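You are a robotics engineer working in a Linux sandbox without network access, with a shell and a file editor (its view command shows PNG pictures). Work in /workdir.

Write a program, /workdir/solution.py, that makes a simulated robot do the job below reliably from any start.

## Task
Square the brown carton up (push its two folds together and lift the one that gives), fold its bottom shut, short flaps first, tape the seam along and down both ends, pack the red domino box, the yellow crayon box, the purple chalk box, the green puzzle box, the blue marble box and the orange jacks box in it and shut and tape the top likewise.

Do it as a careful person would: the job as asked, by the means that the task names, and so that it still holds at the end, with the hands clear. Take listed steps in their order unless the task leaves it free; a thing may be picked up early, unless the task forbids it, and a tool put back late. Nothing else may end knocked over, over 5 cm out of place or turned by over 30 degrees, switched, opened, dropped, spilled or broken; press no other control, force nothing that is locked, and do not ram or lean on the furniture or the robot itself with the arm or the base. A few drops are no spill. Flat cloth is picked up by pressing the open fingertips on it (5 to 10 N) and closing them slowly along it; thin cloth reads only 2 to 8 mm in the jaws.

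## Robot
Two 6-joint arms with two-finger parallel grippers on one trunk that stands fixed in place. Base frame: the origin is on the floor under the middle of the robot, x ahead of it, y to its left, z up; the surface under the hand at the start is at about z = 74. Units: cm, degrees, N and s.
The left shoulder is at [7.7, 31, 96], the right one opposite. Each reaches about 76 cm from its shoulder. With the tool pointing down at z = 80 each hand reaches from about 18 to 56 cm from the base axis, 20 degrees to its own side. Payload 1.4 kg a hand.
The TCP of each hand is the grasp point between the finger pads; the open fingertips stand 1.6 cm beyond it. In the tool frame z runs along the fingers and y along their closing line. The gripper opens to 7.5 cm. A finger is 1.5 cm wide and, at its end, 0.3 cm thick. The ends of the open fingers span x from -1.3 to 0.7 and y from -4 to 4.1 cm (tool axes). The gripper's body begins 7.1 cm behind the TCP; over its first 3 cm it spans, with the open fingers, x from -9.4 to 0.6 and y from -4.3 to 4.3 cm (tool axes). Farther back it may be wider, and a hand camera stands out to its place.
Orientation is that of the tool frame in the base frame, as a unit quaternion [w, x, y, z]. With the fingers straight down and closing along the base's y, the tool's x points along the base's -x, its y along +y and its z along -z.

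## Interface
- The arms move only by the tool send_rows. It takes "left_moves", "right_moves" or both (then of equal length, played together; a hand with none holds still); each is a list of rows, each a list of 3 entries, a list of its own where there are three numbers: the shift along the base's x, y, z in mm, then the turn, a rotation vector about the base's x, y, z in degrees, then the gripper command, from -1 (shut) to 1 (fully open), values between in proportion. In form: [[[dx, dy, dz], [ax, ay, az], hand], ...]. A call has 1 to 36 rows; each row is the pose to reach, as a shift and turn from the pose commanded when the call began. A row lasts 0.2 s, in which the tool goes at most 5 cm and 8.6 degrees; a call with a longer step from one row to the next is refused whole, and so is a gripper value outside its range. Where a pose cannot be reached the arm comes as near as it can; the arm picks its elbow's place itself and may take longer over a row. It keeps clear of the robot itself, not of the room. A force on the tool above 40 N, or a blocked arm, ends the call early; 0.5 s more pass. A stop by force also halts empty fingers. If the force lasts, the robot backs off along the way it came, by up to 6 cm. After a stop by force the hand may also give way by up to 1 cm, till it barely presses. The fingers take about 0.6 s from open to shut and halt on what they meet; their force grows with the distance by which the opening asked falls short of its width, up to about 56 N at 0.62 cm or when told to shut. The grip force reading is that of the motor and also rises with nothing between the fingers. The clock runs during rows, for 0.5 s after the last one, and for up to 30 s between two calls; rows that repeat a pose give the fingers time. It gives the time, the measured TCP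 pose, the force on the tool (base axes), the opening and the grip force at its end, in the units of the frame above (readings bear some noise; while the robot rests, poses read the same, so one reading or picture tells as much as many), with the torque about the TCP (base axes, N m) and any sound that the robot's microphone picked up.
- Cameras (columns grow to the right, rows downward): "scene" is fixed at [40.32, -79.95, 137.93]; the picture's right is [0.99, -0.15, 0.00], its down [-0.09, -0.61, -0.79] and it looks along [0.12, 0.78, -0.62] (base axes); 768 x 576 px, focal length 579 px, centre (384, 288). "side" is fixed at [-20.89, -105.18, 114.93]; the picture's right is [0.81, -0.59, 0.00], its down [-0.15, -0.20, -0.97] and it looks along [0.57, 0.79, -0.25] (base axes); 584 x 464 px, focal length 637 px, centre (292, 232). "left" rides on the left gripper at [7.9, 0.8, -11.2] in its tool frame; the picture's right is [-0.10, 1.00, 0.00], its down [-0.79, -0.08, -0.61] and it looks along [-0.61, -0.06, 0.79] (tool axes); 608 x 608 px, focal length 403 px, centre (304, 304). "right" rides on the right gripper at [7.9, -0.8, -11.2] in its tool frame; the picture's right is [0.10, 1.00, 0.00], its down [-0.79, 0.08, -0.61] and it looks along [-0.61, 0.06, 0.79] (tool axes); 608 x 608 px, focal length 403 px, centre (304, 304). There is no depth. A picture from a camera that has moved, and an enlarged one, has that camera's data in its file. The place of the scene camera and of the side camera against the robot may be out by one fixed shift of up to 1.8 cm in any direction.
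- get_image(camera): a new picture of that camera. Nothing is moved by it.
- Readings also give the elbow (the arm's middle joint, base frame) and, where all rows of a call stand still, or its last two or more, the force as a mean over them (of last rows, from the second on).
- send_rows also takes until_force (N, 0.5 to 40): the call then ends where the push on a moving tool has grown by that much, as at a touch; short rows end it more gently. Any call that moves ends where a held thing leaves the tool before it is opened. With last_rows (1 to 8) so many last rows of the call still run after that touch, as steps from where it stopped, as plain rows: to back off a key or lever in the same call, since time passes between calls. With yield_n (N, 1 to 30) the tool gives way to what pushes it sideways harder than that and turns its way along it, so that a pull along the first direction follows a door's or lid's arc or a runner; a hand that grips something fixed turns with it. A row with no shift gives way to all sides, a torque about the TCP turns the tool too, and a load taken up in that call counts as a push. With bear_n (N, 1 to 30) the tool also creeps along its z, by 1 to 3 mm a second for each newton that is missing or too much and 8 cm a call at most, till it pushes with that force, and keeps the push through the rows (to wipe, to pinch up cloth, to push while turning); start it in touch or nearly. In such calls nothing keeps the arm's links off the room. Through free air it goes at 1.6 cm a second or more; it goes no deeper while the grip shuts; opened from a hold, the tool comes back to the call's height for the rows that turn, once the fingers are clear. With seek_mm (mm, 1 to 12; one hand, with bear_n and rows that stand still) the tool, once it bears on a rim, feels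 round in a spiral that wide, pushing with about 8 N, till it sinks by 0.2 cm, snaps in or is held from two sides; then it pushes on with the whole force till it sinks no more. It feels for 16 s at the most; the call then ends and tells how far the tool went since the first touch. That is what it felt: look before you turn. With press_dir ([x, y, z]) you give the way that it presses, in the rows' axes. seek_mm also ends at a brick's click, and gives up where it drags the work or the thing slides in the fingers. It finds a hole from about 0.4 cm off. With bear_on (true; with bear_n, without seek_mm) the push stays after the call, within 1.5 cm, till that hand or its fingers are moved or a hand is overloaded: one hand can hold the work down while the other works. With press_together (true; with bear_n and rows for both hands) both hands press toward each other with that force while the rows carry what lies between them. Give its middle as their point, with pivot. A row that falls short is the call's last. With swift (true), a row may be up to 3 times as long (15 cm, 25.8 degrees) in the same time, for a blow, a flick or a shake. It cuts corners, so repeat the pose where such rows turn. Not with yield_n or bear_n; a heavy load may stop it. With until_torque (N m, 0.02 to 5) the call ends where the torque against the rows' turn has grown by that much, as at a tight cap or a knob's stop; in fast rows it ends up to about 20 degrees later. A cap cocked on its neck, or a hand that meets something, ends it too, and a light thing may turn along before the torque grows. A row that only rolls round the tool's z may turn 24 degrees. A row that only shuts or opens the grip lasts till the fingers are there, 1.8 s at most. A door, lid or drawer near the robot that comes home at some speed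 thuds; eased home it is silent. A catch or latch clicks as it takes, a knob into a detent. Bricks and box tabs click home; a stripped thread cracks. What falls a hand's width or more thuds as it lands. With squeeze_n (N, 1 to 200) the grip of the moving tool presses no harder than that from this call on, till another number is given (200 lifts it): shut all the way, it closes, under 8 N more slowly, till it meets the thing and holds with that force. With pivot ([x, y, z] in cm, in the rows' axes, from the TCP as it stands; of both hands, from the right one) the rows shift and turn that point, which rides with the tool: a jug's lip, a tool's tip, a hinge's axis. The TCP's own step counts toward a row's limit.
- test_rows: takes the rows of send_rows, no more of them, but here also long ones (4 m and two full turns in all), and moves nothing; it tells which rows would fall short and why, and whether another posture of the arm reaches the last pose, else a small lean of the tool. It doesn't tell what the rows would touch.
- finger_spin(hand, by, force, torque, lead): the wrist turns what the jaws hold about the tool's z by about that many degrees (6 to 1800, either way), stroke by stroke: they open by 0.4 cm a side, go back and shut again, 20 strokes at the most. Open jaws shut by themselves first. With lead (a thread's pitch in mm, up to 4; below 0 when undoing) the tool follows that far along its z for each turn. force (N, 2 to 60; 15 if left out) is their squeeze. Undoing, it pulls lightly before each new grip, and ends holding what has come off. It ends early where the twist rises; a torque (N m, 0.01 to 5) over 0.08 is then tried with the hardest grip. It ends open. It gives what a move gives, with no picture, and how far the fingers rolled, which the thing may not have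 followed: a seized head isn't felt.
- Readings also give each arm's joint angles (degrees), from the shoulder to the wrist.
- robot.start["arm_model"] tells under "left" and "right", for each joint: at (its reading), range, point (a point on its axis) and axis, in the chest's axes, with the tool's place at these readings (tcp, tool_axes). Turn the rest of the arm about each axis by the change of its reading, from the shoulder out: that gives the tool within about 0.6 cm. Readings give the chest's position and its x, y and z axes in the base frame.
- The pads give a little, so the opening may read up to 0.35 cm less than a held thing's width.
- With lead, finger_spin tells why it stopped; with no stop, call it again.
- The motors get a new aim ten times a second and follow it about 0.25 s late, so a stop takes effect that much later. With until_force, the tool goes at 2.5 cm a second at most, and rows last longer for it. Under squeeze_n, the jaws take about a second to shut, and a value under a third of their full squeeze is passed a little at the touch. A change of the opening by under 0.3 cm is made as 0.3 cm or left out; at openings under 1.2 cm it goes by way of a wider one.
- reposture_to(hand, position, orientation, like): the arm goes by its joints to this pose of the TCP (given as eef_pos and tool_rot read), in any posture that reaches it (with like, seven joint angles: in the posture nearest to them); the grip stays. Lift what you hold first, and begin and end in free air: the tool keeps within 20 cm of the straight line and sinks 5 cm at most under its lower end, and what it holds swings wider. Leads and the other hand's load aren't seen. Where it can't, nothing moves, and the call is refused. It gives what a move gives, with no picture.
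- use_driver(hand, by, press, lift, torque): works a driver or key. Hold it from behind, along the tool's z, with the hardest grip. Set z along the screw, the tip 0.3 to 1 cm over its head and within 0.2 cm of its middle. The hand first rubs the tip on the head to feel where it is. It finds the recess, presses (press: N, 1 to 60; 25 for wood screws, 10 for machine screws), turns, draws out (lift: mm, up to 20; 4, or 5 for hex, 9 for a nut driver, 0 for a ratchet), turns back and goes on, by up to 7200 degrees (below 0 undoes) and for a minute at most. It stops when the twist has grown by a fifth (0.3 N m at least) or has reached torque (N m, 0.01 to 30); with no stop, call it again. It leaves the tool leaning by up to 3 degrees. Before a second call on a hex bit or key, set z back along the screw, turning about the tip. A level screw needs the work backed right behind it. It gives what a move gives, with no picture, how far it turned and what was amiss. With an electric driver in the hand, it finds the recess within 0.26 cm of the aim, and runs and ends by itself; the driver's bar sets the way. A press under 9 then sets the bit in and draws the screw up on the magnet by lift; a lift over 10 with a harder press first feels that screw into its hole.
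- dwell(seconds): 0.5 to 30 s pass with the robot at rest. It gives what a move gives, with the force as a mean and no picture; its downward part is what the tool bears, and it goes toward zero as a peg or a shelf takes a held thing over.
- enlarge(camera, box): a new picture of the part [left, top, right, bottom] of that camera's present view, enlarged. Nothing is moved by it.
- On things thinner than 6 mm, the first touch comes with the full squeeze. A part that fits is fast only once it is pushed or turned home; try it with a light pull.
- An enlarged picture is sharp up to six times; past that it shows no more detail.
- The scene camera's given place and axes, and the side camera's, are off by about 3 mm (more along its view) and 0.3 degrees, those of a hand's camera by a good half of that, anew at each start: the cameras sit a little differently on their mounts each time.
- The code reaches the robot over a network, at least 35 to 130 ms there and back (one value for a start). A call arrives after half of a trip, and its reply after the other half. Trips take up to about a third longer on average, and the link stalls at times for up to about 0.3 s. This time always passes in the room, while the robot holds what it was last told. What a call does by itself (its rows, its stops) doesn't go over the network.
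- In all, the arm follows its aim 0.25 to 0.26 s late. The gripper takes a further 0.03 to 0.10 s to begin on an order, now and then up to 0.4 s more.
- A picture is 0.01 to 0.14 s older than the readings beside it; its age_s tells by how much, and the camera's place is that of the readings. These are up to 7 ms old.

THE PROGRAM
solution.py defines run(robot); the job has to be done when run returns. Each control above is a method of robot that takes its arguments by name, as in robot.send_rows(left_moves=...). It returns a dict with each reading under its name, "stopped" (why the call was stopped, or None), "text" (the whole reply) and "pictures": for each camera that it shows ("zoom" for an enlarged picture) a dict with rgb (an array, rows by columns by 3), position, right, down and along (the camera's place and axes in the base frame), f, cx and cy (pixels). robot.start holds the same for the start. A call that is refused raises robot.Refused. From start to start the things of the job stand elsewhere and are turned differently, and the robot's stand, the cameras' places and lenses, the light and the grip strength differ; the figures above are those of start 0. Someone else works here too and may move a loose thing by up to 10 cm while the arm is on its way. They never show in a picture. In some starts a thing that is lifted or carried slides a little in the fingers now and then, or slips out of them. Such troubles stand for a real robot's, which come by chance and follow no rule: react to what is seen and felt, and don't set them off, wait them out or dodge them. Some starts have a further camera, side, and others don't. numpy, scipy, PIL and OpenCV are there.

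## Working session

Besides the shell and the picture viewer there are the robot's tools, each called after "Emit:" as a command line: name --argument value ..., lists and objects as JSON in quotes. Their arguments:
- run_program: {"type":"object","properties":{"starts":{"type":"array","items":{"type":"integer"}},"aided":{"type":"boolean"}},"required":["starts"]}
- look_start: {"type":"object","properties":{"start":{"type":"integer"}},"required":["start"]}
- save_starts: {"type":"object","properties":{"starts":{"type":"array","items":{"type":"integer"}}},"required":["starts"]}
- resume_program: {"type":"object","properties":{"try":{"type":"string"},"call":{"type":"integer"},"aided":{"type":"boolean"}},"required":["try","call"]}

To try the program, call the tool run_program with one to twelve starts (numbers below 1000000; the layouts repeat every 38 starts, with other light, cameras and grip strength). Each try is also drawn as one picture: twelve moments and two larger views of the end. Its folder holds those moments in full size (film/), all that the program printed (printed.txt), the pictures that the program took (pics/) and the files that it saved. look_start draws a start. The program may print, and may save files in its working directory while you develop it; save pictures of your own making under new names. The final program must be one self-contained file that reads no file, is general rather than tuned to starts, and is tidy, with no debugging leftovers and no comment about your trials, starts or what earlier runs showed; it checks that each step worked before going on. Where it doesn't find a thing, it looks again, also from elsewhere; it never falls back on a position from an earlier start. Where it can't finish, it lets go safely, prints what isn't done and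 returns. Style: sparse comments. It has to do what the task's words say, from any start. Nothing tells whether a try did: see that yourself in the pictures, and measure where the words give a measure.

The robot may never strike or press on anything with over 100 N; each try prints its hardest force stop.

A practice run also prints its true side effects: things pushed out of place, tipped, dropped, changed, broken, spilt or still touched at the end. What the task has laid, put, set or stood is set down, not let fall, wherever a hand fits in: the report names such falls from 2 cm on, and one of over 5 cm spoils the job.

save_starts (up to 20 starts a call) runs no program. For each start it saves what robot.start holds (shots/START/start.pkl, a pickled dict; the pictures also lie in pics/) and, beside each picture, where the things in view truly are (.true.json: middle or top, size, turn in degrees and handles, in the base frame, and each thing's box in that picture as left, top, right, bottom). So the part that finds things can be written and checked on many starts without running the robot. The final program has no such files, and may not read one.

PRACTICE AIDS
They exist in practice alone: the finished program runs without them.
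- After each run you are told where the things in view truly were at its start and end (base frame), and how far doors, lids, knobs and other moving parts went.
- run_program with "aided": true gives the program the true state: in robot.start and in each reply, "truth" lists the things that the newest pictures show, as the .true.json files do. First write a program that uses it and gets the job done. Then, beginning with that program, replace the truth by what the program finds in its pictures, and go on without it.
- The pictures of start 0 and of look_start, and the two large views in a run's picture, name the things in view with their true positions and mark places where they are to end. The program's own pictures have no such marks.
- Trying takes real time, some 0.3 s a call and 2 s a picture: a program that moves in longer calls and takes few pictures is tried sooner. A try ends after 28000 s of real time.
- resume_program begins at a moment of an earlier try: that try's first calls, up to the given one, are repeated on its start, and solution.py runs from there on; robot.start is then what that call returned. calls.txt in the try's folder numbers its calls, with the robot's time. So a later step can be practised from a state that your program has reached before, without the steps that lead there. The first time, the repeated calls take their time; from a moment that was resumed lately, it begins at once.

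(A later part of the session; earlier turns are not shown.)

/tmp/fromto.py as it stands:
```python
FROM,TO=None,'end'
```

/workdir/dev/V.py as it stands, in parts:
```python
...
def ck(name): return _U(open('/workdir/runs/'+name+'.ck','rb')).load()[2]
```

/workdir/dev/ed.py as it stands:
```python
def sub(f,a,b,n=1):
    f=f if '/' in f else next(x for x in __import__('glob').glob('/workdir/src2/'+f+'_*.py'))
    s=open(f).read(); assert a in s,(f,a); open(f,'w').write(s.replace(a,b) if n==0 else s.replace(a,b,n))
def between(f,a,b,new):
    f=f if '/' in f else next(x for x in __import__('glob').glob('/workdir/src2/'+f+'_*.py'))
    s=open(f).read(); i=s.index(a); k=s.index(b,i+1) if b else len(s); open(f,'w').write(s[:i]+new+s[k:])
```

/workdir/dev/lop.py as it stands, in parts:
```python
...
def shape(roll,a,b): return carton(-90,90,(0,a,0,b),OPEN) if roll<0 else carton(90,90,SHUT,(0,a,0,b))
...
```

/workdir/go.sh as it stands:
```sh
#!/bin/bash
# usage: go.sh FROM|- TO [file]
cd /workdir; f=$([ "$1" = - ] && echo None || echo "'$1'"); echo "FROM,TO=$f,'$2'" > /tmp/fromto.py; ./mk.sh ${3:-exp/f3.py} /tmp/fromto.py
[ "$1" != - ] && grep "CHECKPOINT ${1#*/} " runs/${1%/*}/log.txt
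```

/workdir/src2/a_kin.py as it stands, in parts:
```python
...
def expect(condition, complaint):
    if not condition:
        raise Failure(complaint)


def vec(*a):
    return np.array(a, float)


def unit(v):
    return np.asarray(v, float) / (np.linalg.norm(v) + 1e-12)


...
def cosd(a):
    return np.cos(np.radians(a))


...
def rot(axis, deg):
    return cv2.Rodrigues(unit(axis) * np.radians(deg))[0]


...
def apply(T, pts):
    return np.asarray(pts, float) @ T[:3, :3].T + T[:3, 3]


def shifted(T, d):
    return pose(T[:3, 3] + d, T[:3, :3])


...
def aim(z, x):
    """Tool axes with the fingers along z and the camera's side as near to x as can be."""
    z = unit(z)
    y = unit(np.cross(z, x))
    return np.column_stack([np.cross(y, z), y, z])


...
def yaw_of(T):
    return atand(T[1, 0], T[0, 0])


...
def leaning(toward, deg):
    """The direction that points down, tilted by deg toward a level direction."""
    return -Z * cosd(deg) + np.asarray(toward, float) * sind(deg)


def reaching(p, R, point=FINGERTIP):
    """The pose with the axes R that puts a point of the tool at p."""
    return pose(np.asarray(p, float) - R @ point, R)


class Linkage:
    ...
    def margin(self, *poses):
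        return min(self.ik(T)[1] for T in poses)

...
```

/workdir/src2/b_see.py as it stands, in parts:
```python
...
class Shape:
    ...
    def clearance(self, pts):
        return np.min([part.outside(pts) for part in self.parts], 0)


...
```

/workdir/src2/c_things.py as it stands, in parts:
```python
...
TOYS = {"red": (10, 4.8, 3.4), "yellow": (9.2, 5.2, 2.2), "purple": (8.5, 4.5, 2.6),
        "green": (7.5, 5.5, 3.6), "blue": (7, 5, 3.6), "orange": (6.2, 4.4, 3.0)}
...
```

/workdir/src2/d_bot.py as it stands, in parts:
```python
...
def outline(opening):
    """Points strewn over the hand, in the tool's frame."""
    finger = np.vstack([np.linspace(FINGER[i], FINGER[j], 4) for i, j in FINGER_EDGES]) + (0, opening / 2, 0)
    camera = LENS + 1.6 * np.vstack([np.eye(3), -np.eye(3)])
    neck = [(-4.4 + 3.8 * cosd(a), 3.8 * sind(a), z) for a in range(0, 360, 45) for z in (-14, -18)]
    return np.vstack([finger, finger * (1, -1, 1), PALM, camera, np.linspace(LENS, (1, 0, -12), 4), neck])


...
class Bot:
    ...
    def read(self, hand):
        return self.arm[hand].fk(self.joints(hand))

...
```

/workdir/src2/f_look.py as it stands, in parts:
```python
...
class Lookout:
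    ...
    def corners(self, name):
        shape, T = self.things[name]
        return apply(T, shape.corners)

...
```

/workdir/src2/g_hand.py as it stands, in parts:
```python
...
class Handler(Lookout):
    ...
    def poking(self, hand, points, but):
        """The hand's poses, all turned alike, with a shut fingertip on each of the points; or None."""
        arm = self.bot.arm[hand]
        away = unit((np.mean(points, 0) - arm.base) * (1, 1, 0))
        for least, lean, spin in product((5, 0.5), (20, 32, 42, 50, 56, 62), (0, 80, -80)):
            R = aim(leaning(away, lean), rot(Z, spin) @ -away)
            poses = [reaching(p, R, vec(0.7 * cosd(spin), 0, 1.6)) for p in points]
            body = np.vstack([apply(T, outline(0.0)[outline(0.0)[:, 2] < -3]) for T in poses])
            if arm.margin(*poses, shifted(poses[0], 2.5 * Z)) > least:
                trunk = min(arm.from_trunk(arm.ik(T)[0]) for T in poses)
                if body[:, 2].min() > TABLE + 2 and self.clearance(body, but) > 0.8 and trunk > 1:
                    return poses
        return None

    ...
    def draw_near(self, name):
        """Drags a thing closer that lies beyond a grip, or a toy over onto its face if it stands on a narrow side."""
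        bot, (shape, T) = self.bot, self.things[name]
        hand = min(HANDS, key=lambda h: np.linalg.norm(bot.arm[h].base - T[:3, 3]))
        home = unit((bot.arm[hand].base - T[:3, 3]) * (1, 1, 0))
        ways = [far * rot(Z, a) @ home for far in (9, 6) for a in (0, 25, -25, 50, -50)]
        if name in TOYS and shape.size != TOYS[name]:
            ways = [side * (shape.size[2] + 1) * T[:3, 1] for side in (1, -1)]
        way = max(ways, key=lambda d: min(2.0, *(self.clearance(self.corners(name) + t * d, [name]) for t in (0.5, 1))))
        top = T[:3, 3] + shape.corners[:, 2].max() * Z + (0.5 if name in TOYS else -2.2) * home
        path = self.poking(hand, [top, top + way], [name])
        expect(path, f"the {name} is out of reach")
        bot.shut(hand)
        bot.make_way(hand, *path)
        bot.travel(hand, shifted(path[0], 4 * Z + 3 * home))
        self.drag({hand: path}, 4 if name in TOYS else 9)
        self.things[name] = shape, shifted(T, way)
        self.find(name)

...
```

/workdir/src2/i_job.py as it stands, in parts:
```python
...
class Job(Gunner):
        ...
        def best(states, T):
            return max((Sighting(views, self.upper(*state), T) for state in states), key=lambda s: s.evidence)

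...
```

```bash
cd /workdir; cat dev/poke71.py; cat dev/V.py; cat dev/ed.py; cat exp/dev2.py; cat mk.sh; tail -30 runs/134_start71/log.txt
```

```text
exec(open('/workdir/dev/V.py').read())
j=ck('134_start71/red'); arm=j.bot.arm['left']; away=unit((vec(73.8,3.3,0)-arm.base)*(1,1,0))
for lean in (42,50,56,62,68,74):
  for spin in (0,40,80,-80,180):
    R=aim(leaning(away,lean),rot(Z,spin)@-away); best=None
    for r in np.arange(66,78,.25):
        p=arm.base*(1,1,0)+r*away+76.2*Z; T=reaching(p,R,vec(.7*cosd(spin),0,1.6))
        if arm.margin(T,shifted(T,2.5*Z))>.5: best=r
    body=apply(T,outline(0.0)[outline(0.0)[:,2]<-3]); print(lean,spin,best,'%.1f'%(body[:,2].min()-74),end=' | ')
  print()
print(np.linalg.norm((vec(73.8,3.3,0)-arm.base)[:2]),arm.base)
import itertools
far=[]
for s in range(38):
    T=truths(s)
    for k,t in T.items():
        if k.endswith(' box'): c=np.array(t['centre']); far.append((round(min(np.hypot(c[0]-6,c[1]-y) for y in (30,-30)),1),s,k[:6],c[:2].tolist()))
print(sorted(far)[-10:])
import glob, pickle, json, os, sys, time
for _f in sorted(glob.glob('/workdir/src2/*.py')): exec(open(_f).read())
np.set_printoptions(precision=2, suppress=True, linewidth=200)
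def save(name,im): cv2.imwrite('/workdir/pics/'+name+'.png',np.ascontiguousarray(im[...,::-1]))
def truths(s):
    T={}
    for f in glob.glob(f'/workdir/shots/{s}/pics/*.true.json'):
        d=json.load(open(f)); d=d if isinstance(d,list) else d.get('things',d)
        for t in d: T.setdefault(t['name'],t)
    return T
def flat_true(T):
    ref={'left wall':(-3.5,0),'back wall':(15,0),'right wall':(18.5,0),'front bottom flap':(0,-8.4),'front top flap':(0,8.4),'back bottom flap':(15,-8.4),'back top flap':(15,8.4),'left bottom flap':(-3.5,-8),'left top flap':(-3.5,8),'right bottom flap':(18.5,-8),'right top flap':(18.5,8)}
    A=np.array([v for k,v in ref.items() if 'brown carton '+k in T]); B=np.array([T['brown carton '+k]['centre'][:2] for k in ref if 'brown carton '+k in T])
    a,b=A-A.mean(0),B-B.mean(0); yaw=atand((a[:,0]*b[:,1]-a[:,1]*b[:,0]).sum(),(a*b).sum()); R=rot(Z,yaw)
    return pose((*(B.mean(0)-R[:2,:2]@A.mean(0)),74),R)@pose((7.5,0,0))
class Fake:
    def __init__(self,start): self.start=start
def startbot(s): return Bot(Fake(pickle.load(open(f'/workdir/shots/{s}/start.pkl','rb'))))
def load(f):
    d=pickle.load(open(f[:-4]+'.pkl','rb')); p=d['pic']; p['rgb']=cv2.imread(f)[...,::-1].copy(); d['T']={t['name']:t for t in d.get('truth') or []}
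    return p,d
def loadview(b,f):
    p,d=load(f); b.last=d['last']; v=b.view(f[:-4].split('_')[-1],picture=p); v.truth=d['T']; return v
def draw(v,items,k=1.0,mask=True,crop=None):
    im=cv2.resize((v.rgb*255*(.55+.45*v.free[...,None] if mask else 1)).astype('u1'),None,fx=k,fy=k,interpolation=cv2.INTER_CUBIC); allp=[]
    for sh,T in items:
        p,al,ac,out,_=sh.seen_from(apply(inv(T),v.T[:3,3])); allp.append(v.project(apply(T,p))*k)
        for a,b,o in zip(v.project(apply(T,p-.15*al))*k-.5,v.project(apply(T,p+.15*al))*k-.5,out):
            if np.abs(a).max()<5000 and np.abs(b).max()<5000: cv2.line(im,tuple((a*8).round().astype(int).tolist()),tuple((b*8).round().astype(int).tolist()),(255,0,255) if o else (0,255,0),1,cv2.LINE_AA,3)
    if crop:
        P=np.vstack(allp); lo=np.maximum(P.min(0)-crop,0).astype(int); hi=np.maximum((P.max(0)+crop).astype(int),lo+5); im=im[lo[1]:hi[1],lo[0]:hi[0]]
    return im
def tile(ims,cols,w=None):
    if w: ims=[cv2.resize(i,None,fx=w/max(i.shape[:2]),fy=w/max(i.shape[:2]),interpolation=cv2.INTER_AREA) for i in ims if i.size]
    H=max(i.shape[0] for i in ims); W=max(i.shape[1] for i in ims); ims=[np.pad(i,((0,H-i.shape[0]),(0,W-i.shape[1]),(0,0))) for i in ims]; ims+=[ims[0]*0]*(-len(ims)%cols)
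    return np.vstack([np.hstack(ims[i:i+cols]) for i in range(0,len(ims),cols)])
def calibrated(s):
    b=startbot(s); a,b.scene_error,b.G=pickle.load(open(f'/tmp/cal{s}.pkl','rb'))
    for h in a: b.arm[h].offset,b.arm[h].shift,b.arm[h].mount=a[h]
    return b
def jsonview(b,f,h,w=7.5):
    p=json.load(open(f[:-4]+'.json')); p['rgb']=cv2.imread(f)[...,::-1].copy()
    if h in HANDS:
        st=b.robot.start; b.last=st; M=inv(b.reported(h))@camera_pose(st['pictures'][h]); T=camera_pose(p)@inv(M); x,y,z,ww=Rotation.from_matrix(T[:3,:3]).as_quat()
        b.last={**st,h+'_eef_pos':T[:3,3],h+'_tool_rot':[ww,x,y,z],h+'_gripper_width':w}
    return b.view(h,picture=p)
def fitted(s):
    b=startbot(s); v=b.view('scene',picture=b.last['pictures']['scene']); v.T=pickle.load(open('/tmp/scenefits.pkl','rb'))[s]; return b,v
class _U(pickle.Unpickler):
    def persistent_load(self, k): return None if k=='robot' else globals().get(k) or globals()['Lookout']
def kept(f):
    d=_U(open(f[:-4]+'.pk','rb')).load(); rgb=cv2.imread(f)[...,::-1].copy(); v=View(dict(rgb=rgb,f=d['f'],cx=d['c'][0],cy=d['c'][1]),d['T'])
    v.free=np.unpackbits(d['free'])[:rgb[...,0].size].reshape(rgb.shape[:2]).astype('f4'); v.develop(np.ones(3) if d['gains'] is None else d['gains']); v.things,v.truth,v.camera=d['things'],d['truth'],d['camera']; return v
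def ck(name): return _U(open('/workdir/runs/'+name+'.ck','rb')).load()[2]
def sub(f,a,b,n=1):
    f=f if '/' in f else next(x for x in __import__('glob').glob('/workdir/src2/'+f+'_*.py'))
    s=open(f).read(); assert a in s,(f,a); open(f,'w').write(s.replace(a,b) if n==0 else s.replace(a,b,n))
def between(f,a,b,new):
    f=f if '/' in f else next(x for x in __import__('glob').glob('/workdir/src2/'+f+'_*.py'))
    s=open(f).read(); i=s.index(a); k=s.index(b,i+1) if b else len(s); open(f,'w').write(s[:i]+new+s[k:])

# ---- development helpers
import json, pickle, time, os, traceback
np.set_printoptions(precision=2, suppress=True, linewidth=200)
_LOG = open('log.txt', 'a'); _TR = open('trace.txt', 'a'); _JL = open('joints.pk', 'ab'); DRY = False; _J = [None]; _N = [0]; _T = {}; _T0 = time.time()
def log(*a):
    print(*a, file=_LOG, flush=True)
def origin(skip=()):
    skip=(*skip,'creep')
    fs = [f for f in traceback.extract_stack() if f.filename.endswith('solution.py') and not f.name.startswith(('_', '<', 'origin')) and f.name not in skip]
    return '>'.join(f'{f.name}:{f.lineno}' for f in fs[-2:])
class Counter:
    def __init__(self, robot, n=0):
        self._r, self.n, self.start, self.Refused = robot, n, robot.start, robot.Refused
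    def __getattr__(self, name):
        f = getattr(self._r, name)
        def g(**k):
            self.n += 1; r = f(**k)
            if not DRY and name in ('send_rows', 'dwell') and _J[0]:
                b = _J[0].bot; old, b.last = b.last, r
                pickle.dump((self.n, name, k, {h: (a.nominal.ik(a.sent)[0], b.joints(h), a.way.copy(), a.trim.copy(), a.push.copy(), a.weight, r[h+"_contact_force"], r["stopped"]) for h, a in b.arm.items()}), _JL); _JL.flush(); b.last = old
            if r.get('truth') and r.get('pictures'): _T.update({t['name']: dict(t, n=self.n) for t in r['truth']})
            return r
        return g
class _P(pickle.Pickler):
    def persistent_id(self, o):
        if isinstance(o, type) and globals().get(o.__name__) is o and o.__module__ == Bot.__module__: return o.__name__
        if isinstance(o, Counter): return 'robot'
class _U(pickle.Unpickler):
    def persistent_load(self, k): return self.robot if k == 'robot' else globals()[k]
def checkpoint(j, name):
    if DRY: log('#', name); return
    with open(name + '.ck', 'wb') as f: _P(f).dump((j.bot.robot.n, _N[0], j))
    log(f'CHECKPOINT {name} call {j.bot.robot.n} t {j.bot.last["clock"]} real {time.time()-_T0:.0f}')
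def begin(robot, ck=None):
    rob = Counter(robot)
    if ck is None: _J[0] = Job(rob)
    else:
        u = _U(open('/workdir/runs/' + ck + '.ck', 'rb')); u.robot = rob; rob.n, _N[0], _J[0] = u.load()
        for a in _J[0].bot.arm.values(): a.__dict__.setdefault('lag', np.array([-STICTION, STICTION]))
    return _J[0]
def fresh(): return {k: t for k, t in _T.items() if t['n'] >= _J[0].bot.robot.n - 3}
def flaps(T): return {''.join(w[0] for w in k.split()[2:]): t['now'] for k, t in T.items() if k.startswith('brown carton') and 'now' in t}
def cshort(T=None):
    T = fresh() if T is None else T; f = flaps(T); c = T.get('brown carton'); w = f.get('lw', f.get('rw', 180 - f['bw'] if 'bw' in f else None))
    return (f"{c['centre']} yaw {c['yaw']} tilt {c['tilt']}" if c else '-') + f' wall {w} ' + ' '.join(f'{k}={v:.0f}' for k, v in sorted(f.items()) if k.endswith('f') and abs(v) > 2)
def keep(v, tag):
    _N[0] += 1; name = f's{_N[0]:03d}_{tag}_{v.camera}'; cv2.imwrite(name + '.png', v.raw[..., ::-1]); j = _J[0]
    with open(name + '.pk', 'wb') as f: _P(f).dump(dict(T=v.T, f=v.f, c=v.centre, free=np.packbits(v.free > .5), gains=j.bot.gains.get(v.camera), things={k: t for k, t in j.things.items()}, truth=fresh(), camera=v.camera))
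_view = Bot.view
def _viewed(self, camera, around=None, radius=0.0, picture=None):
    picture = picture or self.picture(camera, around, radius); v = _view(self, camera, picture=picture); v.raw = picture['rgb']
    if not DRY: keep(v, origin(('view', 'glance', 'sweep', 'snap')).split('>')[-1].split(':')[0])
    return v
Bot.view = _viewed
def snap(tag='', cam='side', around=None, r=24):
    j = _J[0]; b = j.bot
    if DRY: return
    if cam == 'side' and not hasattr(b, 'side'):
        try: b.side = b.robot.get_image(camera='side')['pictures']['side']
        except Exception: b.side = None
    if cam == 'side' and b.side is None: cam = 'scene'
    around = j.where('carton')[:3, 3] + 11 * Z if around is None else np.asarray(around, float)
    if cam == 'side':
        old, b.scene = b.scene, b.side; whole = View(b.side, camera_pose(b.side)); b.scene = old
        H, W = whole.free.shape; s = whole.f * r / np.linalg.norm(around - whole.T[:3, 3]); uv = whole.project(around)
        p = b.robot.enlarge(camera='side', box=[int(c) for c in (max(0, uv[0] - s * 4 / 3), max(0, uv[1] - s), min(W, uv[0] + s * 4 / 3), min(H, uv[1] + s))])['pictures']['zoom']
    else: p = b.picture(cam, around, r)
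    _N[0] += 1; cv2.imwrite(f's{_N[0]:03d}_{tag}_snap.png', p['rgb'][..., ::-1]); log('  TRUE', tag, cshort())
def brief(tag, hands=HANDS):
    b = _J[0].bot; log(f"  {tag} " + ' | '.join(f"{h[0]} {b.tip(h).round(1)} e{b.miss(h).round(1)} w{b.width(h)}" for h in hands))
def show(T): return f'({T[0,3]:.1f},{T[1,3]:.1f},{yaw_of(T):.0f})'
_send = Bot.send
def _sent(self, rows, opening=None, **o):
    why = _send(self, rows, opening, **o)
    if not DRY:
        print(self.robot.n, origin(('play', 'move', 'press')), *[f"{h[0]} {self.tip(h).round(1)} e{self.miss(h).round(1)} r{gap(self.read(h), self.goal(h))[1]:.0f} w{self.width(h)}" + (f" p{self.arm[h].push.round(0)}" if np.any(self.arm[h].push) else '') for h in HANDS if h in rows or np.any(self.arm[h].push)], *[l for l in self.last['text'].splitlines() if l.startswith('heard')], file=_TR, flush=True)
    if why: log('  !! STOP', origin(('play', 'move', 'press', 'settle', 'travel')), why[:130])
    return why
Bot.send = _sent
_play = Bot.play
def _played(self, poses, push=None, **o):
    for h, path in poses.items():
        ms = [self.arm[h].ik(T) for T in path]; i = int(np.argmin([m[1] for m in ms]))
        if ms[i][1] < -1: log('  !! REACH', origin(('play', 'move', 'press', 'settle')), h, path[i][:3, 3], ms[i][0].round(0), round(ms[i][1], 1))
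    return _play(self, poses, push, **o)
Bot.play = _played
_see = Lookout.see_carton
def _seen(self, shapes=None, guess=None, *a, **k):
    g = self.where('carton') if guess is None else guess; views = _see(self, shapes, guess, *a, **k); sh, T = self.things['carton']
    if not DRY:
        s = Sighting(views, sh, T, (.2,)); log(f'  see {origin(("see_carton",))} {show(g)}->{show(T)} r{sh.roll} w{sh.wall} n{s.count} sh{s.share:.2f} sc{s.score:.2f} v{len(views)} |', cshort())
    return views
Lookout.see_carton = _seen
_adjust = adjust
def adjust(bot, fits, T):
    U, m = _adjust(bot, fits, T); log('  cal', ''.join(v.camera[0] for v, _ in fits), m.round(0).astype(int), show(U), bot.arm['left'].offset.round(1), bot.arm['right'].offset.round(1)); return U, m
def true_of(name):
    return next((t for k, t in _T.items() if k.startswith(name if name != 'gun' else 'red tape gun') and (name == 'gun' or k.endswith('box'))), None)
def report(j):
    out = []
    for k, (s, T) in j.things.items():
        t = true_of(k) if k in TOYS or k == 'gun' else None
        if t and k == 'gun': T = T @ pose((-4.0, -.8, 0))
        out.append(f'{k}{show(T)}' + (f'e{(T[:2,3]-t["centre"][:2]).round(1)}{wrap(yaw_of(T)-t["yaw"],180):.0f}' if t else ''))
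    log('  ', ' '.join(out))
_Failure_init = Failure.__init__
def _failing(self, *a):
    _Failure_init(self, *a); log('  !! FAIL', origin(('expect', 'play', 'move', 'press', 'settle')), str(a[0])[:100] if a else '')
Failure.__init__ = _failing
_run = run
def run(robot):
    try: main(robot)
    except Exception as e:
        log('ABORT', repr(e)[:200], [(f.name, f.lineno) for f in traceback.extract_tb(e.__traceback__)][1:])
        if not DRY and 'carton' in _J[0].things: snap('abort', r=30)
def watch(fn, every=1, split=0, r=24):
    """after each move made by the function fn: log the truth and keep a picture"""
    old = Bot.move; k = [0]
    def move(self, *a, **o):
        hands = [h for h in HANDS if h in o]; line = sys._getframe(1).f_lineno
        if sys._getframe(1).f_code.co_name != fn: return old(self, *a, **o)
        parts = [o]
        if split and all(isinstance(o[h], list) for h in hands): parts = [{**o, **{h: o[h][i] for h in hands}} for i in range(len(o[hands[0]]))]
        elif split and not any(isinstance(o[h], list) for h in hands) and any(np.any(self.arm[h].push) for h in hands):
            n = max(1, int(max(gap(self.goal(h), o[h])[0] for h in hands) / split)); parts = [{**o, **{h: blend(self.goal(h), o[h], (i + 1) / n) for h in hands}} for i in range(n)]
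        for p in parts:
            old(self, *a, **p)
            if not DRY and any(np.any(self.arm[h].push) for h in HANDS):
                k[0] += 1
                if k[0] % every == 0: snap(f'{fn}{line}', r=r); brief('    ')
    Bot.move = move
import sys
def watch2(fn, r=26, parts=3):
    """after each move made by fn (lists of waypoints in a few parts): log the truth and keep a picture"""
    old = Bot.move
    def move(self, *a, **o):
        if sys._getframe(1).f_code.co_name != fn or DRY: return old(self, *a, **o)
        hands = [h for h in HANDS if h in o]; n = max(len(o[h]) if isinstance(o[h], list) else 1 for h in hands)
        for ix in np.array_split(np.arange(n), min(parts, n)):
            old(self, *a, **{**o, **{h: [o[h][i] for i in ix] for h in hands if isinstance(o[h], list)}})
            snap(f'{fn}{sys._getframe(1).f_lineno}', r=r); brief('    ', hands)
    Bot.move = move

_tape_seen = Gunner.tape_seen
def _tseen(self, B, view):
    r = [6, 22] if DRY else _tape_seen(self, B, view); log('  tape', np.round(r, 1), 'rips', self.bot.heard.count('rip'), 'snap' in self.bot.heard); return r
Gunner.tape_seen = _tseen
_held = Gunner.see_gun_held
def _hseen(self):
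    if DRY: return
    a = self.bot.arm['right']; g = a.grip; _held(self); G = self.bot.read('right') @ inv(a.grip); t = true_of('gun')
    log('  held', difference(g, a.grip).round(1), 'mid', apply(G, (-4, -.8, 2.9)).round(1), 'tilt %.0f' % np.degrees(np.arccos(G[2, 2])), t and (t['centre'], t['tilt']))
Gunner.see_gun_held = _hseen
def toys(j, n):
    t = true_of(n)
    if t: log('  TOY', n, apply(inv(j.where('carton')), t['centre']).round(1), round(wrap(t['yaw'] - yaw_of(j.where('carton')), 180)), t['tilt'])
def upgrade(j):
    j.bot.table=j.table
    if hasattr(j,'spot'): j.__dict__.setdefault('landing', j.spot + (0, 0.8 * (j.spot[0] - 43)))
    sh=j.things['carton'][0]; sh.__dict__.setdefault('limp', sh.roll<=0 and sh.roll>-180 and max(sh.flaps)<45)
    return j
_up=upgrade
def upgrade(j):
    _up(j); sh,T=j.things.get('gun',(None,None))
    if sh is not None: j.things['gun']=next((s for s in FALLEN_GUNS if s.roll==getattr(sh,'roll',0)),GUN),T
    return j
def resync(j, n):
    """for a resume from a call between checkpoints"""
    b=j.bot; b.last=b.robot.start; b.robot.n=n
    for h,a in b.arm.items(): a.sent,a.goal,a.push,a.trim,a.opening,a.adrift,a.turning=b.reported(h),b.read(h),0*Z,np.zeros(6),b.width(h),True,b.joints(h)
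def go_on(j,frm,to):
    steps=dict(zip(NAMES,j.steps()))
    for name in NAMES[NAMES.index(frm)+1:NAMES.index(to)+1]:
        j.persist(steps[name][1])
        if name in ('survey','room','end'): report(j)
        if name in TOYS: toys(j,name)
        checkpoint(j,name)
    if to=='end': j.leave(); log('DONE')
NAMES=['cal','survey','room','square','stand','half','turned','taped','upright',*TOYS,'half2','turned2','taped2','end']
_srch=Lookout.search
def _search(self,name,*a,**k):
    _srch(self,name,*a,**k); t=true_of(name); log('  found',name,getattr(self.things[name][0],'roll',''),show(self.where(name)),t and (t['centre'],t['yaw'],t['tilt']))
Lookout.search=_search
_persist=Job.persist
def _persisting(self,step,*a):
    def loud(f):
        def g(*a):
            try: return f(*a)
            except Failure: raise
            except Exception as e:
                log('  !! FAIL CRASH',repr(e)[:150],[(f.name,f.lineno) for f in traceback.extract_tb(e.__traceback__)][-4:]); raise
        return g
    self.recover=loud(lambda:Job.recover(self))
    try: return _persist(self,loud(step),*a)
    finally: del self.recover
Job.persist=_persisting
_resume=Bot.resume
def _resumed(self,why,rows):
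    m={h:self.miss(h).round(1) for h in HANDS}; ok=_resume(self,why,rows)
    if 'blocked' in why: log('  !! RESUME',ok,origin(('play','move','press','settle','travel','send')),why[:30],m,{h:self.miss(h).round(1) for h in HANDS})
    return ok
Bot.resume=_resumed
_si=Job.see_inside
def _see_inside(self,name):
    s=_si(self,name); t=true_of(name); m=apply(s.T,s.shape.size[2]/2*Z)
    log('  inside',name,s.shape.size,s.count,'sh%.2f sc%.2f'%(s.share,s.score),s.fair,apply(inv(self.where('carton')),m),'tilt %.0f'%np.degrees(np.arccos(s.T[2,2])),t and ((m-t['centre']).round(1),round(wrap(yaw_of(s.T)-t['yaw'],180)),t['tilt'],self.bot.robot.n-t['n'])); return s
Job.see_inside=_see_inside
_li=Job.look_inside
def _look_inside(self):
    old=self.inside; r=_li(self); log('  more',r,{k[0]:round(float(v-old[k]),1) for k,v in self.inside.items() if abs(v-old[k])>1}); return r
Job.look_inside=_look_inside
#!/bin/bash
# usage: mk.sh exp/file.py  -> solution.py = src2/*.py + dev2 + file
cd /workdir; cat src2/*.py exp/dev2.py "$@" > solution.py; python3 -m py_compile solution.py && echo built
CHECKPOINT half call 502 t 793.1 real 715
  see slide:1661>clamp:1639 (43.0,-13.0,-44)->(43.7,-13.1,-44) r-90 w90 n352 sh0.81 sc0.50 v1 | [38.0, -18.8, 86.1] yaw -44.0 tilt 90 wall 90.3 bbf=90 fbf=90 lbf=90 rbf=90
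  see slide:1661>clamp:1639 (43.0,-13.0,46)->(42.8,-13.8,46) r-90 w90 n353 sh0.83 sc0.44 v1 | [48.0, -19.2, 86.1] yaw 46.0 tilt 90 wall 90.3 bbf=90 btf=8 fbf=90 lbf=90 rbf=90
  see slide:1661>clamp:1639 (43.0,-13.0,90)->(43.0,-13.1,89) r-90 w90 n886 sh0.58 sc0.32 v3 | [50.4, -13.4, 86.1] yaw 89.0 tilt 90 wall 90.3 bbf=90 btf=7 fbf=90 lbf=90 rbf=90
CHECKPOINT turned call 573 t 911.4 real 810
  held [-0.2 -0.   0.4 -0.6  1.  -1.2] mid [ 42.6 -39.4  99.4] tilt 91 ([42.0, -39.5, 98.7], 90)
  held [-0.   0.  -0.   1.6 -1.7 -0.8] mid [ 42.8 -42.2 109.6] tilt 89 ([42.4, -42.0, 109.1], 89)
  see tape_half:2408>let_up:2416 (43.0,-13.1,-91)->(43.0,-12.3,-89) r-90 w90 n907 sh0.53 sc0.27 v3 | [50.4, -12.7, 86.1] yaw 91.0 tilt 90 wall 90.3 bbf=90 fbf=90 lbf=90 rbf=90
  see tape_half:2409>tape_reaches:2389 (43.0,-12.3,-89)->(43.1,-12.4,-90) r-90 w90 n626 sh0.56 sc0.28 v3 | [50.4, -12.7, 86.1] yaw 91.0 tilt 90 wall 90.3 bbf=90 fbf=90 lbf=90 rbf=90
  tape [ 6.3 21.3] rips 8 True
CHECKPOINT taped call 654 t 1032.4 real 942
  see turn_over:2446>tumble:2073 (48.6,-18.5,-90)->(48.7,-18.6,-89) r-180 w90 n319 sh0.89 sc0.82 v1 | [48.3, -18.8, 74.2] yaw 92.0 tilt 0 wall 90.3 btf=7 lbf=90
  see turn_over:2449>set_on_end:2114 (43.0,-13.0,-90)->(43.5,-12.7,-90) r90 w90 n362 sh0.84 sc0.29 v1 | [35.4, -12.9, 78.7] yaw 90.0 tilt 90 wall 90.3 btf=5 lbf=90 rbf=90
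CHECKPOINT upright call 694 t 1109.9 real 1003
  see slide:1661>clamp:1639 (40.0,-26.0,-90)->(40.1,-26.0,-89) r90 w90 n829 sh0.71 sc0.35 v3 | [32.1, -26.3, 78.7] yaw 91.0 tilt 90 wall 90.3 btf=5 fbf=90 lbf=90 rbf=90
  see pack:2597>look_inside:2482 (40.1,-26.0,-89)->(40.0,-26.2,-90) r90 w90 n591 sh0.56 sc0.07 v3 | [32.1, -26.3, 78.7] yaw 91.0 tilt 90 wall 90.3 bbf=90 btf=5
  more ['red', 'orange'] {'r': 17.3, 'o': 8.2}
  TOY red [-4.5  3.2  2.4] 1 0
CHECKPOINT red call 769 t 1242.7 real 1123
  !! FAIL move_toy:1518>draw_near:1492 the yellow is out of reach
  see g:2867>recover:2614 (40.0,-26.2,-90)->(40.0,-26.2,-90) r90 w90 n851 sh0.75 sc0.40 v3 | [32.1, -26.3, 78.7] yaw 91.0 tilt 90 wall 90.3 btf=5 fbf=90 rbf=90
  !! FAIL move_toy:1518>draw_near:1492 the yellow is out of reach
  see g:2867>recover:2614 (40.0,-26.2,-90)->(40.0,-26.2,-90) r90 w90 n779 sh0.67 sc0.46 v3 | [32.1, -26.3, 78.7] yaw 91.0 tilt 90 wall 90.3 btf=5 fbf=90 rbf=90
  !! FAIL move_toy:1518>draw_near:1492 the yellow is out of reach
  see g:2867>recover:2614 (40.0,-26.2,-90)->(40.1,-26.1,-89) r90 w90 n765 sh0.71 sc0.41 v3 | [32.1, -26.3, 78.7] yaw 91.0 tilt 90 wall 90.3 btf=5 fbf=90 rbf=90
  !! FAIL move_toy:1518>draw_near:1492 the yellow is out of reach
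  see g:2867>recover:2614 (40.1,-26.1,-89)->(40.1,-26.1,-89) r90 w90 n775 sh0.73 sc0.41 v3 | [32.1, -26.3, 78.7] yaw 91.0 tilt 90 wall 90.3 btf=5 fbf=90 rbf=90
  !! FAIL move_toy:1518>draw_near:1492 the yellow is out of reach
ABORT Failure('the yellow is out of reach') [('main', 2896), ('_persisting', 2873), ('persist', 2640), ('g', 2867), ('<lambda>', 2655), ('pack', 2594), ('move_toy', 1518), ('draw_near', 1492), ('expect', 43)]
  TRUE abort [32.1, -26.3, 78.7] yaw 91.0 tilt 90 wall 90.3 btf=5 fbf=90 rbf=90
```

```bash
cd /workdir; cat > /tmp/p71.py <<'E'
exec(open('/workdir/dev/V.py').read())
j=ck('134_start71/red'); bot=j.bot
for k,(s,T) in j.things.items(): print(k,T[:3,3].round(1),round(yaw_of(T)),getattr(s,'size',None))
name='yellow'; shape,T=j.things[name]; hand='left'; arm=bot.arm[hand]
home = unit((bot.arm[hand].base - T[:3, 3]) * (1, 1, 0))
for far in (9,6):
  for a in (0,25,-25,50,-50):
    d=far*rot(Z,a)@home
    c=min(2.0, *(j.clearance(j.corners(name) + t * d, [name]) for t in (0.5, 1)))
    out=[]
    for off in (0.5,1.2,2):
        top=T[:3, 3] + shape.corners[:, 2].max() * Z + off*home
        points=[top,top+d]
        away = unit((np.mean(points, 0) - arm.base) * (1, 1, 0)); best=[]
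        for lean,spin in product((42,50,56,62),(0,40,-40,80,-80)):
            R = aim(leaning(away, lean), rot(Z, spin) @ -away)
            poses = [reaching(p, R, vec(0.7 * cosd(spin), 0, 1.6)) for p in points]
            body = np.vstack([apply(T_, outline(0.0)[outline(0.0)[:, 2] < -3]) for T_ in poses])
            m=arm.margin(*poses, shifted(poses[0], 2.5 * Z))
            if m>0.5: best.append((lean,spin,round(m),round(body[:,2].min()-74,1),round(j.clearance(body,[name]),1)))
        out.append((off,best[:3]))
    print(far,a,round(c,1),*out)
E
python3 /tmp/p71.py; sed -n 281,486p src2/i_job.py
```

```text
carton [ 40.  -26.2  74. ] -90 None
sign [ 74.  -33.7  74. ] 4 None
yellow [73.8  3.3 74. ] 129 (9.2, 5.2, 2.2)
blue [61.5 13.9 74. ] 7 (7, 5, 3.6)
green [33. 11. 74.] 90 (7.5, 5.5, 3.6)
orange [45. 11. 74.] 20 (6.2, 4.4, 3.0)
purple [54. 11. 74.] 90 (8.5, 4.5, 2.6)
gun [ 46.3 -64.6  74. ] 26 None
9 0 -0.1 (0.5, [(56, 40, 1, np.float64(3.9), np.float64(0.9)), (56, -40, 1, np.float64(3.9), np.float64(1.3)), (56, 80, 8, np.float64(3.3), np.float64(-0.0))]) (1.2, [(50, 80, 3, np.float64(4.2), np.float64(0.6)), (50, -80, 3, np.float64(4.2), np.float64(1.6)), (56, 40, 6, np.float64(3.9), np.float64(0.9))]) (2, [(50, 80, 8, np.float64(4.2), np.float64(0.6)), (50, -80, 8, np.float64(4.2), np.float64(1.6)), (56, 0, 4, np.float64(2.1), np.float64(0.1))])
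9 25 2.0 (0.5, [(56, -40, 2, np.float64(3.9), np.float64(1.3)), (56, 80, 7, np.float64(3.3), np.float64(0.5)), (56, -80, 9, np.float64(3.3), np.float64(0.7))]) (1.2, [(50, 80, 2, np.float64(4.2), np.float64(1.2)), (50, -80, 4, np.float64(4.2), np.float64(1.7)), (56, 40, 5, np.float64(3.9), np.float64(1.3))]) (2, [(50, 80, 7, np.float64(4.2), np.float64(1.2)), (50, -80, 9, np.float64(4.2), np.float64(1.7)), (56, 0, 4, np.float64(2.1), np.float64(-0.2))])
9 -25 -0.3 (0.5, [(56, 40, 2, np.float64(3.9), np.float64(0.3)), (56, 80, 9, np.float64(3.3), np.float64(-0.1)), (56, -80, 7, np.float64(3.3), np.float64(0.1))]) (1.2, [(50, 80, 4, np.float64(4.2), np.float64(0.6)), (50, -80, 2, np.float64(4.2), np.float64(0.6)), (56, 40, 6, np.float64(3.9), np.float64(0.3))]) (2, [(50, 80, 9, np.float64(4.2), np.float64(0.6)), (50, -80, 7, np.float64(4.2), np.float64(0.6)), (56, 0, 4, np.float64(2.1), np.float64(-0.1))])
9 50 2.0 (0.5, [(56, -40, 3, np.float64(3.9), np.float64(1.3)), (56, 80, 6, np.float64(3.3), np.float64(0.5)), (56, -80, 9, np.float64(3.3), np.float64(2.5))]) (1.2, [(50, 80, 1, np.float64(4.2), np.float64(1.2)), (50, -80, 5, np.float64(4.2), np.float64(3.2)), (56, 40, 4, np.float64(3.9), np.float64(1.3))]) (2, [(50, 80, 6, np.float64(4.2), np.float64(1.2)), (50, -80, 9, np.float64(4.2), np.float64(3.0)), (56, 0, 4, np.float64(2.1), np.float64(-0.2))])
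9 -50 1.0 (0.5, [(56, 40, 3, np.float64(3.9), np.float64(0.8)), (56, 80, 9, np.float64(3.3), np.float64(-0.3)), (56, -80, 6, np.float64(3.3), np.float64(-0.3))]) (1.2, [(50, 80, 5, np.float64(4.2), np.float64(0.6)), (50, -80, 1, np.float64(4.2), np.float64(0.6)), (56, 40, 7, np.float64(3.9), np.float64(0.9))]) (2, [(50, 80, 9, np.float64(4.2), np.float64(0.6)), (50, -80, 6, np.float64(4.2), np.float64(0.6)), (56, 0, 4, np.float64(2.1), np.float64(0.8))])
6 0 1.9 (0.5, [(56, 40, 1, np.float64(3.9), np.float64(0.3)), (56, -40, 1, np.float64(3.9), np.float64(1.3)), (56, 80, 8, np.float64(3.3), np.float64(0.1))]) (1.2, [(50, 80, 3, np.float64(4.2), np.float64(0.9)), (50, -80, 3, np.float64(4.2), np.float64(1.5)), (56, 40, 6, np.float64(3.9), np.float64(0.3))]) (2, [(50, 80, 8, np.float64(4.2), np.float64(0.6)), (50, -80, 8, np.float64(4.2), np.float64(1.1)), (56, 0, 4, np.float64(2.1), np.float64(-0.1))])
6 25 2.0 (0.5, [(56, 40, 1, np.float64(3.9), np.float64(2.1)), (56, -40, 2, np.float64(3.9), np.float64(1.3)), (56, 80, 7, np.float64(3.3), np.float64(0.1))]) (1.2, [(50, 80, 2, np.float64(4.2), np.float64(1.2)), (50, -80, 4, np.float64(4.2), np.float64(1.7)), (56, 40, 5, np.float64(3.9), np.float64(1.8))]) (2, [(50, 80, 7, np.float64(4.2), np.float64(1.2)), (50, -80, 8, np.float64(4.2), np.float64(1.7)), (56, 0, 4, np.float64(2.1), np.float64(-0.1))])
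6 -25 2.0 (0.5, [(56, 40, 2, np.float64(3.9), np.float64(0.3)), (56, -40, 1, np.float64(3.9), np.float64(1.3)), (56, 80, 8, np.float64(3.3), np.float64(-0.0))]) (1.2, [(50, 80, 4, np.float64(4.2), np.float64(0.6)), (50, -80, 2, np.float64(4.2), np.float64(0.7)), (56, 40, 6, np.float64(3.9), np.float64(0.3))]) (2, [(50, 80, 8, np.float64(4.2), np.float64(0.6)), (50, -80, 7, np.float64(4.2), np.float64(0.7)), (56, 0, 4, np.float64(2.1), np.float64(-0.5))])
6 50 2.0 (0.5, [(56, -40, 2, np.float64(3.9), np.float64(1.3)), (56, 80, 7, np.float64(3.3), np.float64(0.5)), (56, -80, 9, np.float64(3.3), np.float64(2.7))]) (1.2, [(50, 80, 2, np.float64(4.2), np.float64(1.2)), (50, -80, 4, np.float64(4.2), np.float64(2.3)), (56, 40, 4, np.float64(3.9), np.float64(2.1))]) (2, [(50, 80, 7, np.float64(4.2), np.float64(1.2)), (50, -80, 9, np.float64(4.2), np.float64(1.8)), (56, 0, 4, np.float64(2.1), np.float64(-0.5))])
6 -50 1.6 (0.5, [(56, 40, 2, np.float64(3.9), np.float64(0.3)), (56, 80, 9, np.float64(3.3), np.float64(-0.3)), (56, -80, 7, np.float64(3.3), np.float64(-0.3))]) (1.2, [(50, 80, 4, np.float64(4.2), np.float64(0.6)), (50, -80, 2, np.float64(4.2), np.float64(0.7)), (56, 40, 6, np.float64(3.9), np.float64(0.3))]) (2, [(50, 80, 9, np.float64(4.2), np.float64(0.6)), (50, -80, 7, np.float64(4.2), np.float64(0.7)), (56, 0, 4, np.float64(2.1), np.float64(-0.3))])
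            self.things["carton"] = carton(-90), goal
        bot.jaws(left=4, right=4)
        bot.move(**{h: p[-1 if held else 0] for h, p in paths.items()}, step=1.5)

    def upper(self, near, short, far):
        """The standing carton's shape, with these angles of the flaps that are up."""
        if self.things["carton"][0].roll < 0:
            shape = carton(-90, 90, (near, short, far, short), OPEN)
        else:
            shape = carton(90, 90, SHUT, (far, short, near, short))
        shape.flaps = near, short, far
        return shape

    def standing(self, states):
        """The shapes that the standing carton may have, with its upper flaps in one of these states."""
        loose = self.things["carton"][0].roll < 0 and (0, 0, 0) in states
        return [self.upper(*state) for state in states] + SHEARED * loose

    def hinges(self):
        shape, T = self.things["carton"]
        return shifted(T, (shape.middle + HINGE - 0.1) * Z)

    def spread_long_flaps(self, most):
        """Bends both long flaps outward, so that the short ones can pass between them."""
        bot, B = self.bot, self.hinges()
        u, v, limp = B[:3, 0], B[:3, 1], self.things["carton"][0].limp

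        def inside(hand, angle, up=0.0):
            s, along = bot.arm[hand].side, 0.5 if limp and angle >= 0 else -1.5
            p = apply(B, (along * s, -s * (WIDE - 0.8 + 6 * sind(angle)), 5.7 * cosd(angle) + up))
            return reaching(p, aim(leaning(s * u, 40), -s * u))

        bot.shut(*HANDS)
        self.approach(**both(inside, -20, 5))
        bot.settle(*HANDS, tries=2)
        bot.move(**both(inside, -20), step=1.5)
        force = 2.0
        for angle in np.linspace(0, most, 4):
            bot.move(**both(inside, angle), push={"left": -force * v, "right": force * v}, step=0.8, rows=3)
            force = np.clip(force + 0.8 + 0.75 * (bot.miss("left") - bot.miss("right")) @ v, 1, 9)
        bot.move(**both(inside, -10), push=each(0 * Z), step=1)
        bot.move(**both(inside, -10, 5))
        self.see_carton(free=HANDS)

    def fold_short_flaps(self, most):
        for spread in (0, 16, 26):
            if spread:
                self.true_up()
                self.spread_long_flaps(spread)
            before = self.where("carton")
            if self.push_short_flaps(most):
                self.see_carton([self.upper(0, 65, 0)], reach=3)
                # where only one flap gives, the carton is pushed aside
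                shift, turn = gap(before, self.where("carton"))
                return expect(shift < 2.5 and turn < 11, "a short flap is still up")
            self.see_carton(self.standing([(0, 0, 0), (0, 25, 0)]), reach=4, turn=10, free=HANDS)
        raise Failure("the short flaps do not fold")

    def push_short_flaps(self, most):
        """Pushes them in against each other; tells whether they went."""
        bot, B = self.bot, self.hinges()
        u = B[:3, 0]

        def inward(hand, angle):
            return bot.arm[hand].side * u * cosd(angle) - Z * sind(angle)

        def on_flap(hand, angle, off=0.5, radius=5.8):
            s = bot.arm[hand].side
            p = apply(B, (-s * LONG, 0, -BOARD)) + radius * inward(hand, angle - 90) - off * inward(hand, angle)
            return reaching(p, aim(leaning(s * u, np.interp(angle, (0, 45, 90, 135), (56, 40, 32, 22))), -s * u))

        bot.jaws(left=5, right=5, rows=2)
        self.approach(**both(on_flap, 0, 4))
        bot.settle(*HANDS)
        bot.move(**both(on_flap, 0))
        force = 2.0
        for angle in [*range(12, most, 16), most]:
            bot.move(**both(on_flap, angle), push={h: force * inward(h, angle) for h in HANDS}, step=1)
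            lags = [-bot.miss(h) @ inward(h, angle) for h in HANDS]
            if np.mean(lags) > 1.6 or max(np.linalg.norm(bot.miss(h)) for h in HANDS) > 2.8:
                break
            force = np.clip(force + 1.5 * np.mean(lags) + 0.3, 1, 8)
        back = [a for a in (90, 60) if a < angle] or [angle]
        bot.move(**{h: [on_flap(h, a) for a in back] for h in HANDS}, push=each(0 * Z), step=1.5)
        bot.move(**(both(on_flap, 30, 2, 9) if angle > 70 else both(on_flap, 0, 3, 7)))
        return angle > 100

    def fold_far_flap(self, ajar):
        """Both hands pinch it at its root and turn it in; the right hand ends pressing it down."""
        bot, B = self.bot, self.hinges()
        u, v = B[:3, 0], B[:3, 1]

        def pinch(hand, angle, radius, x=5.8, lean=32, beyond=0.0, back=0.0, off=0.0, tilt=None):
            s = bot.arm[hand].side
            R = rot(u, angle if tilt is None else tilt) @ aim(leaning(s * u, lean), -s * u)
            p = apply(B, (-s * x, WIDE + beyond, 0)) + rot(u, angle) @ (radius * Z + off * v)
            return reaching(p - back * R[:, 2], R)

        def end_grip(angle, back=0.0):
            return pinch("left", angle, 5.5, x=8.2, lean=74, back=back)

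        def pin(angle, off):
            return pinch("right", angle, 5.0, x=1.5, lean=45, off=off, tilt=5)

        def turn_in(first):
            """One hand pinches first; the other keeps its short flap down until the far one covers it."""
            second, down = OTHER[first], each(1.5)
            bot.move(**both(pinch, 15, 10.5, beyond=2.2))
            bot.settle(*HANDS)
            bot.move(**both(pinch, 15, 5, beyond=1), step=1.2)
            for opening in (6, 5, 3.5, 1.5):
                bot.move(**both(pinch, 15, 0.6), opening={first: opening, second: max(opening, 3.5)},
                         push={h: -down[h] * Z for h in HANDS}, step=1, rows=4)
                down = {h: np.clip(down[h] + 3 * bot.miss(h)[2], 0, 9) for h in HANDS}
            for hand, angles in ((first, (22, 29, 36)), (second, (43, 51))):
                bot.jaws(**{hand: 0}, squeeze=25, rows=5)
                expect(0.1 < bot.width(hand) < 1.7, "the fingers have missed the far flap")
                for angle in angles:
                    bot.move(**both(pinch, angle, 0.6), push={h: -down[h] * Z for h in HANDS}, turn=3)
                    down = {h: np.clip(down[h] + 2.5 * bot.miss(h)[2], 2, 9) for h in HANDS}
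                    if bot.miss(first)[2] > 1.9:
                        bot.move(**both(pinch, 15, 0.6), push=each(0 * Z), turn=3)
                        bot.jaws(left=6, right=6)
                        bot.move(**both(pinch, 15, 5, beyond=1), step=1.2)
                        return False
            return True

        if ajar < 20:
            bot.jaws(left=6, right=6)
            order = HANDS if self.things["carton"][0].roll > 0 else HANDS[::-1]
            expect(any(map(turn_in, order)), "the far flap jams on the short ones")
            bot.move(left=bot.goal("left"), opening={"left": 2}, push={"left": 0 * Z, "right": -5 * Z}, rows=3)
            bot.move(left=[pinch("left", 51, 4, x=7.5, lean=45), end_grip(51)], step=1.2, turn=5)
        else:
            bot.jaws(left=3.5)
            self.approach(left=end_grip(ajar, 6), right=shifted(pin(73, 4), 5 * Z))
            bot.settle("left")
            bot.move(left=end_grip(ajar), step=1.2)
        bot.settle("left", tries=1)
        bot.jaws(left=0, squeeze=25, rows=5)
        expect(0.1 < bot.width("left") < 1.2, "the fingers have missed the far flap's end")
        bot.press(left=-6 * Z, right=0 * Z)
        if ajar < 20:
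            bot.jaws(right=2)
            bot.move(right=pinch("right", 51, 0.8, back=10), step=1.5)
        bot.move(left=end_grip(74), push={"left": -7 * Z}, turn=2.5)
        bot.jaws(right=0)
        self.see_carton([self.upper(0, 90, 74)], reach=3.5, turn=10)
        B = self.hinges()
        u, v = B[:3, 0], B[:3, 1]
        bot.move(right=[shifted(bot.goal("right"), 3 * Z), pin(73, 4)])
        bot.settle("right")
        bot.move(right=pin(73, 0.3), step=1)
        bot.press(right=-13 * Z - 1.0 * v + 1.5 * u, left=0 * Z)
        bot.move(left=shifted(end_grip(74), 1.1 * Z), opening={"left": 3}, rows=5)
        bot.move(left=shifted(end_grip(74, 5), 1.1 * Z), step=1.2)
        bot.move(right=pin(90, 0.3), push={"right": -17 * Z}, step=0.5)
        bot.move(left=shifted(end_grip(74, 5), 9 * Z))
        self.see_carton([self.upper(0, 90, 90)], reach=2.5)
        expect(self.pressing("right", 2.7, 2.5), "the far flap is not down")

    def pressing(self, hand, across, within):
        """Whether the fingertip lies on the shut flaps, this far beyond the seam."""
        _, y, z = apply(inv(self.hinges()), self.bot.tip(hand))
        return abs(y - across) < within and abs(z - 0.6) < 1.3

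    def fold_near_flap(self):
        """The left hand pushes it over, and ends pressing on both long flaps."""
        bot, B = self.bot, self.hinges()
        u, v, arm = B[:3, 0], B[:3, 1], bot.arm["left"]
        pinned, drift, more = bot.miss("right") @ v, 0.0, 0.0

        def on_flap(angle, off=0.0):
            R = rot(u, np.interp(angle, (0, 90), (20, 0))) @ aim(leaning(u, 40), -u)
            arm.tip = vec(0.5, -1.8 * np.sign(R[:, 1] @ v), 1.6)
            return reaching(apply(B, (-3, drift - WIDE, 0)) + rot(u, -angle) @ (5.9 * Z - (0.4 + off) * v), R, arm.tip)

        bot.jaws(left=3.6)
        bot.travel("left", shifted(on_flap(0, 1.5), 5 * Z))
        bot.settle("left")
        bot.move(left=on_flap(0, 1.5), step=1.5)
        for angle, force in ((0, 1), (10, 3.5), (20, 5.5), (32, 6.5), (45, 7.5), (60, 8.5), (75, 9.5), (90, 11)):
            way = rot(u, -angle) @ v
            pushes = {"left": (force + more) * way, "right": 0.5 * v - 19 * Z}
            bot.move(left=on_flap(angle), push=pushes, step=1, rows=3)
            drift = np.clip(bot.miss("right") @ v - pinned, -0.7, 2.5)
            more = np.clip(more - 1.5 * (bot.tip("left") - apply(on_flap(angle), arm.tip)) @ way, -1, 5)
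        arm.tip = FINGERTIP
        bot.press(left=-22 * Z, right=-3 * Z)
        bot.move(right=shifted(bot.goal("right"), 5 * Z + 3 * u), push={"right": 0 * Z}, step=1)
        self.see_carton([self.upper(90, 90, 90)], reach=2, free=["right"])
        expect(self.pressing("left", 0, 2), "the long flaps are not down")

    def hold_down(self):
        """The left hand presses on the seam near its left end."""
        bot, B = self.bot, self.hinges()
        T = reaching(apply(B, (-8.3, 0, 0.4)), aim(leaning(B[:3, 0], 40), -B[:3, 0]), vec(0.5, 0, 1.6))
        if bot.idle(["left"]):
            bot.jaws(left=6.5, rows=2)
            self.approach(left=shifted(T, 7 * Z))
            bot.settle("left")
            bot.move(left=shifted(T, 2.2 * Z), push={"left": -4 * Z}, step=1)
        elif gap(bot.goal("left"), T)[0] > 2.5:
            bot.move(left=shifted(bot.goal("left"), 2 * Z), push={"left": 0 * Z}, step=0.6)
            bot.move(left=shifted(T, 2.2 * Z))
        else:
```

```bash
cd /workdir; cat > /tmp/e.py <<'E'
exec(open('/workdir/dev/ed.py').read())
between('g','        if name in TOYS and shape.size != TOYS[name]:\n            ways','        expect(path, f"the {name} is out of reach")',
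'''        offsets = (0.5, 1.5) if name in TOYS else (-2.2,)
        if name in TOYS and shape.size != TOYS[name]:
            ways, offsets = [side * (shape.size[2] + 1) * T[:3, 1] for side in (1, -1)], (0.5,)
        ways.sort(key=lambda d: -min(2.0, *(self.clearance(self.corners(name) + t * d, [name]) for t in (0.5, 1))))
        tops = [T[:3, 3] + shape.corners[:, 2].max() * Z + off * home for off in offsets]
        options = ((self.poking(hand, [top, top + way], [name]), way) for way in ways for top in tops)
        path, way = next((option for option in options if option[0]), (None, None))
''')
sub('g','(20, 32, 42, 50, 56, 62), (0, 80, -80))','(20, 32, 42, 50, 56, 62), (0, 80, -80, 40, -40))')
E
python3 /tmp/e.py; awk 'length>120' src2/*.py; ./go.sh 134_start71/red yellow
```

```text
built
CHECKPOINT red call 769 t 1242.7 real 1123
```

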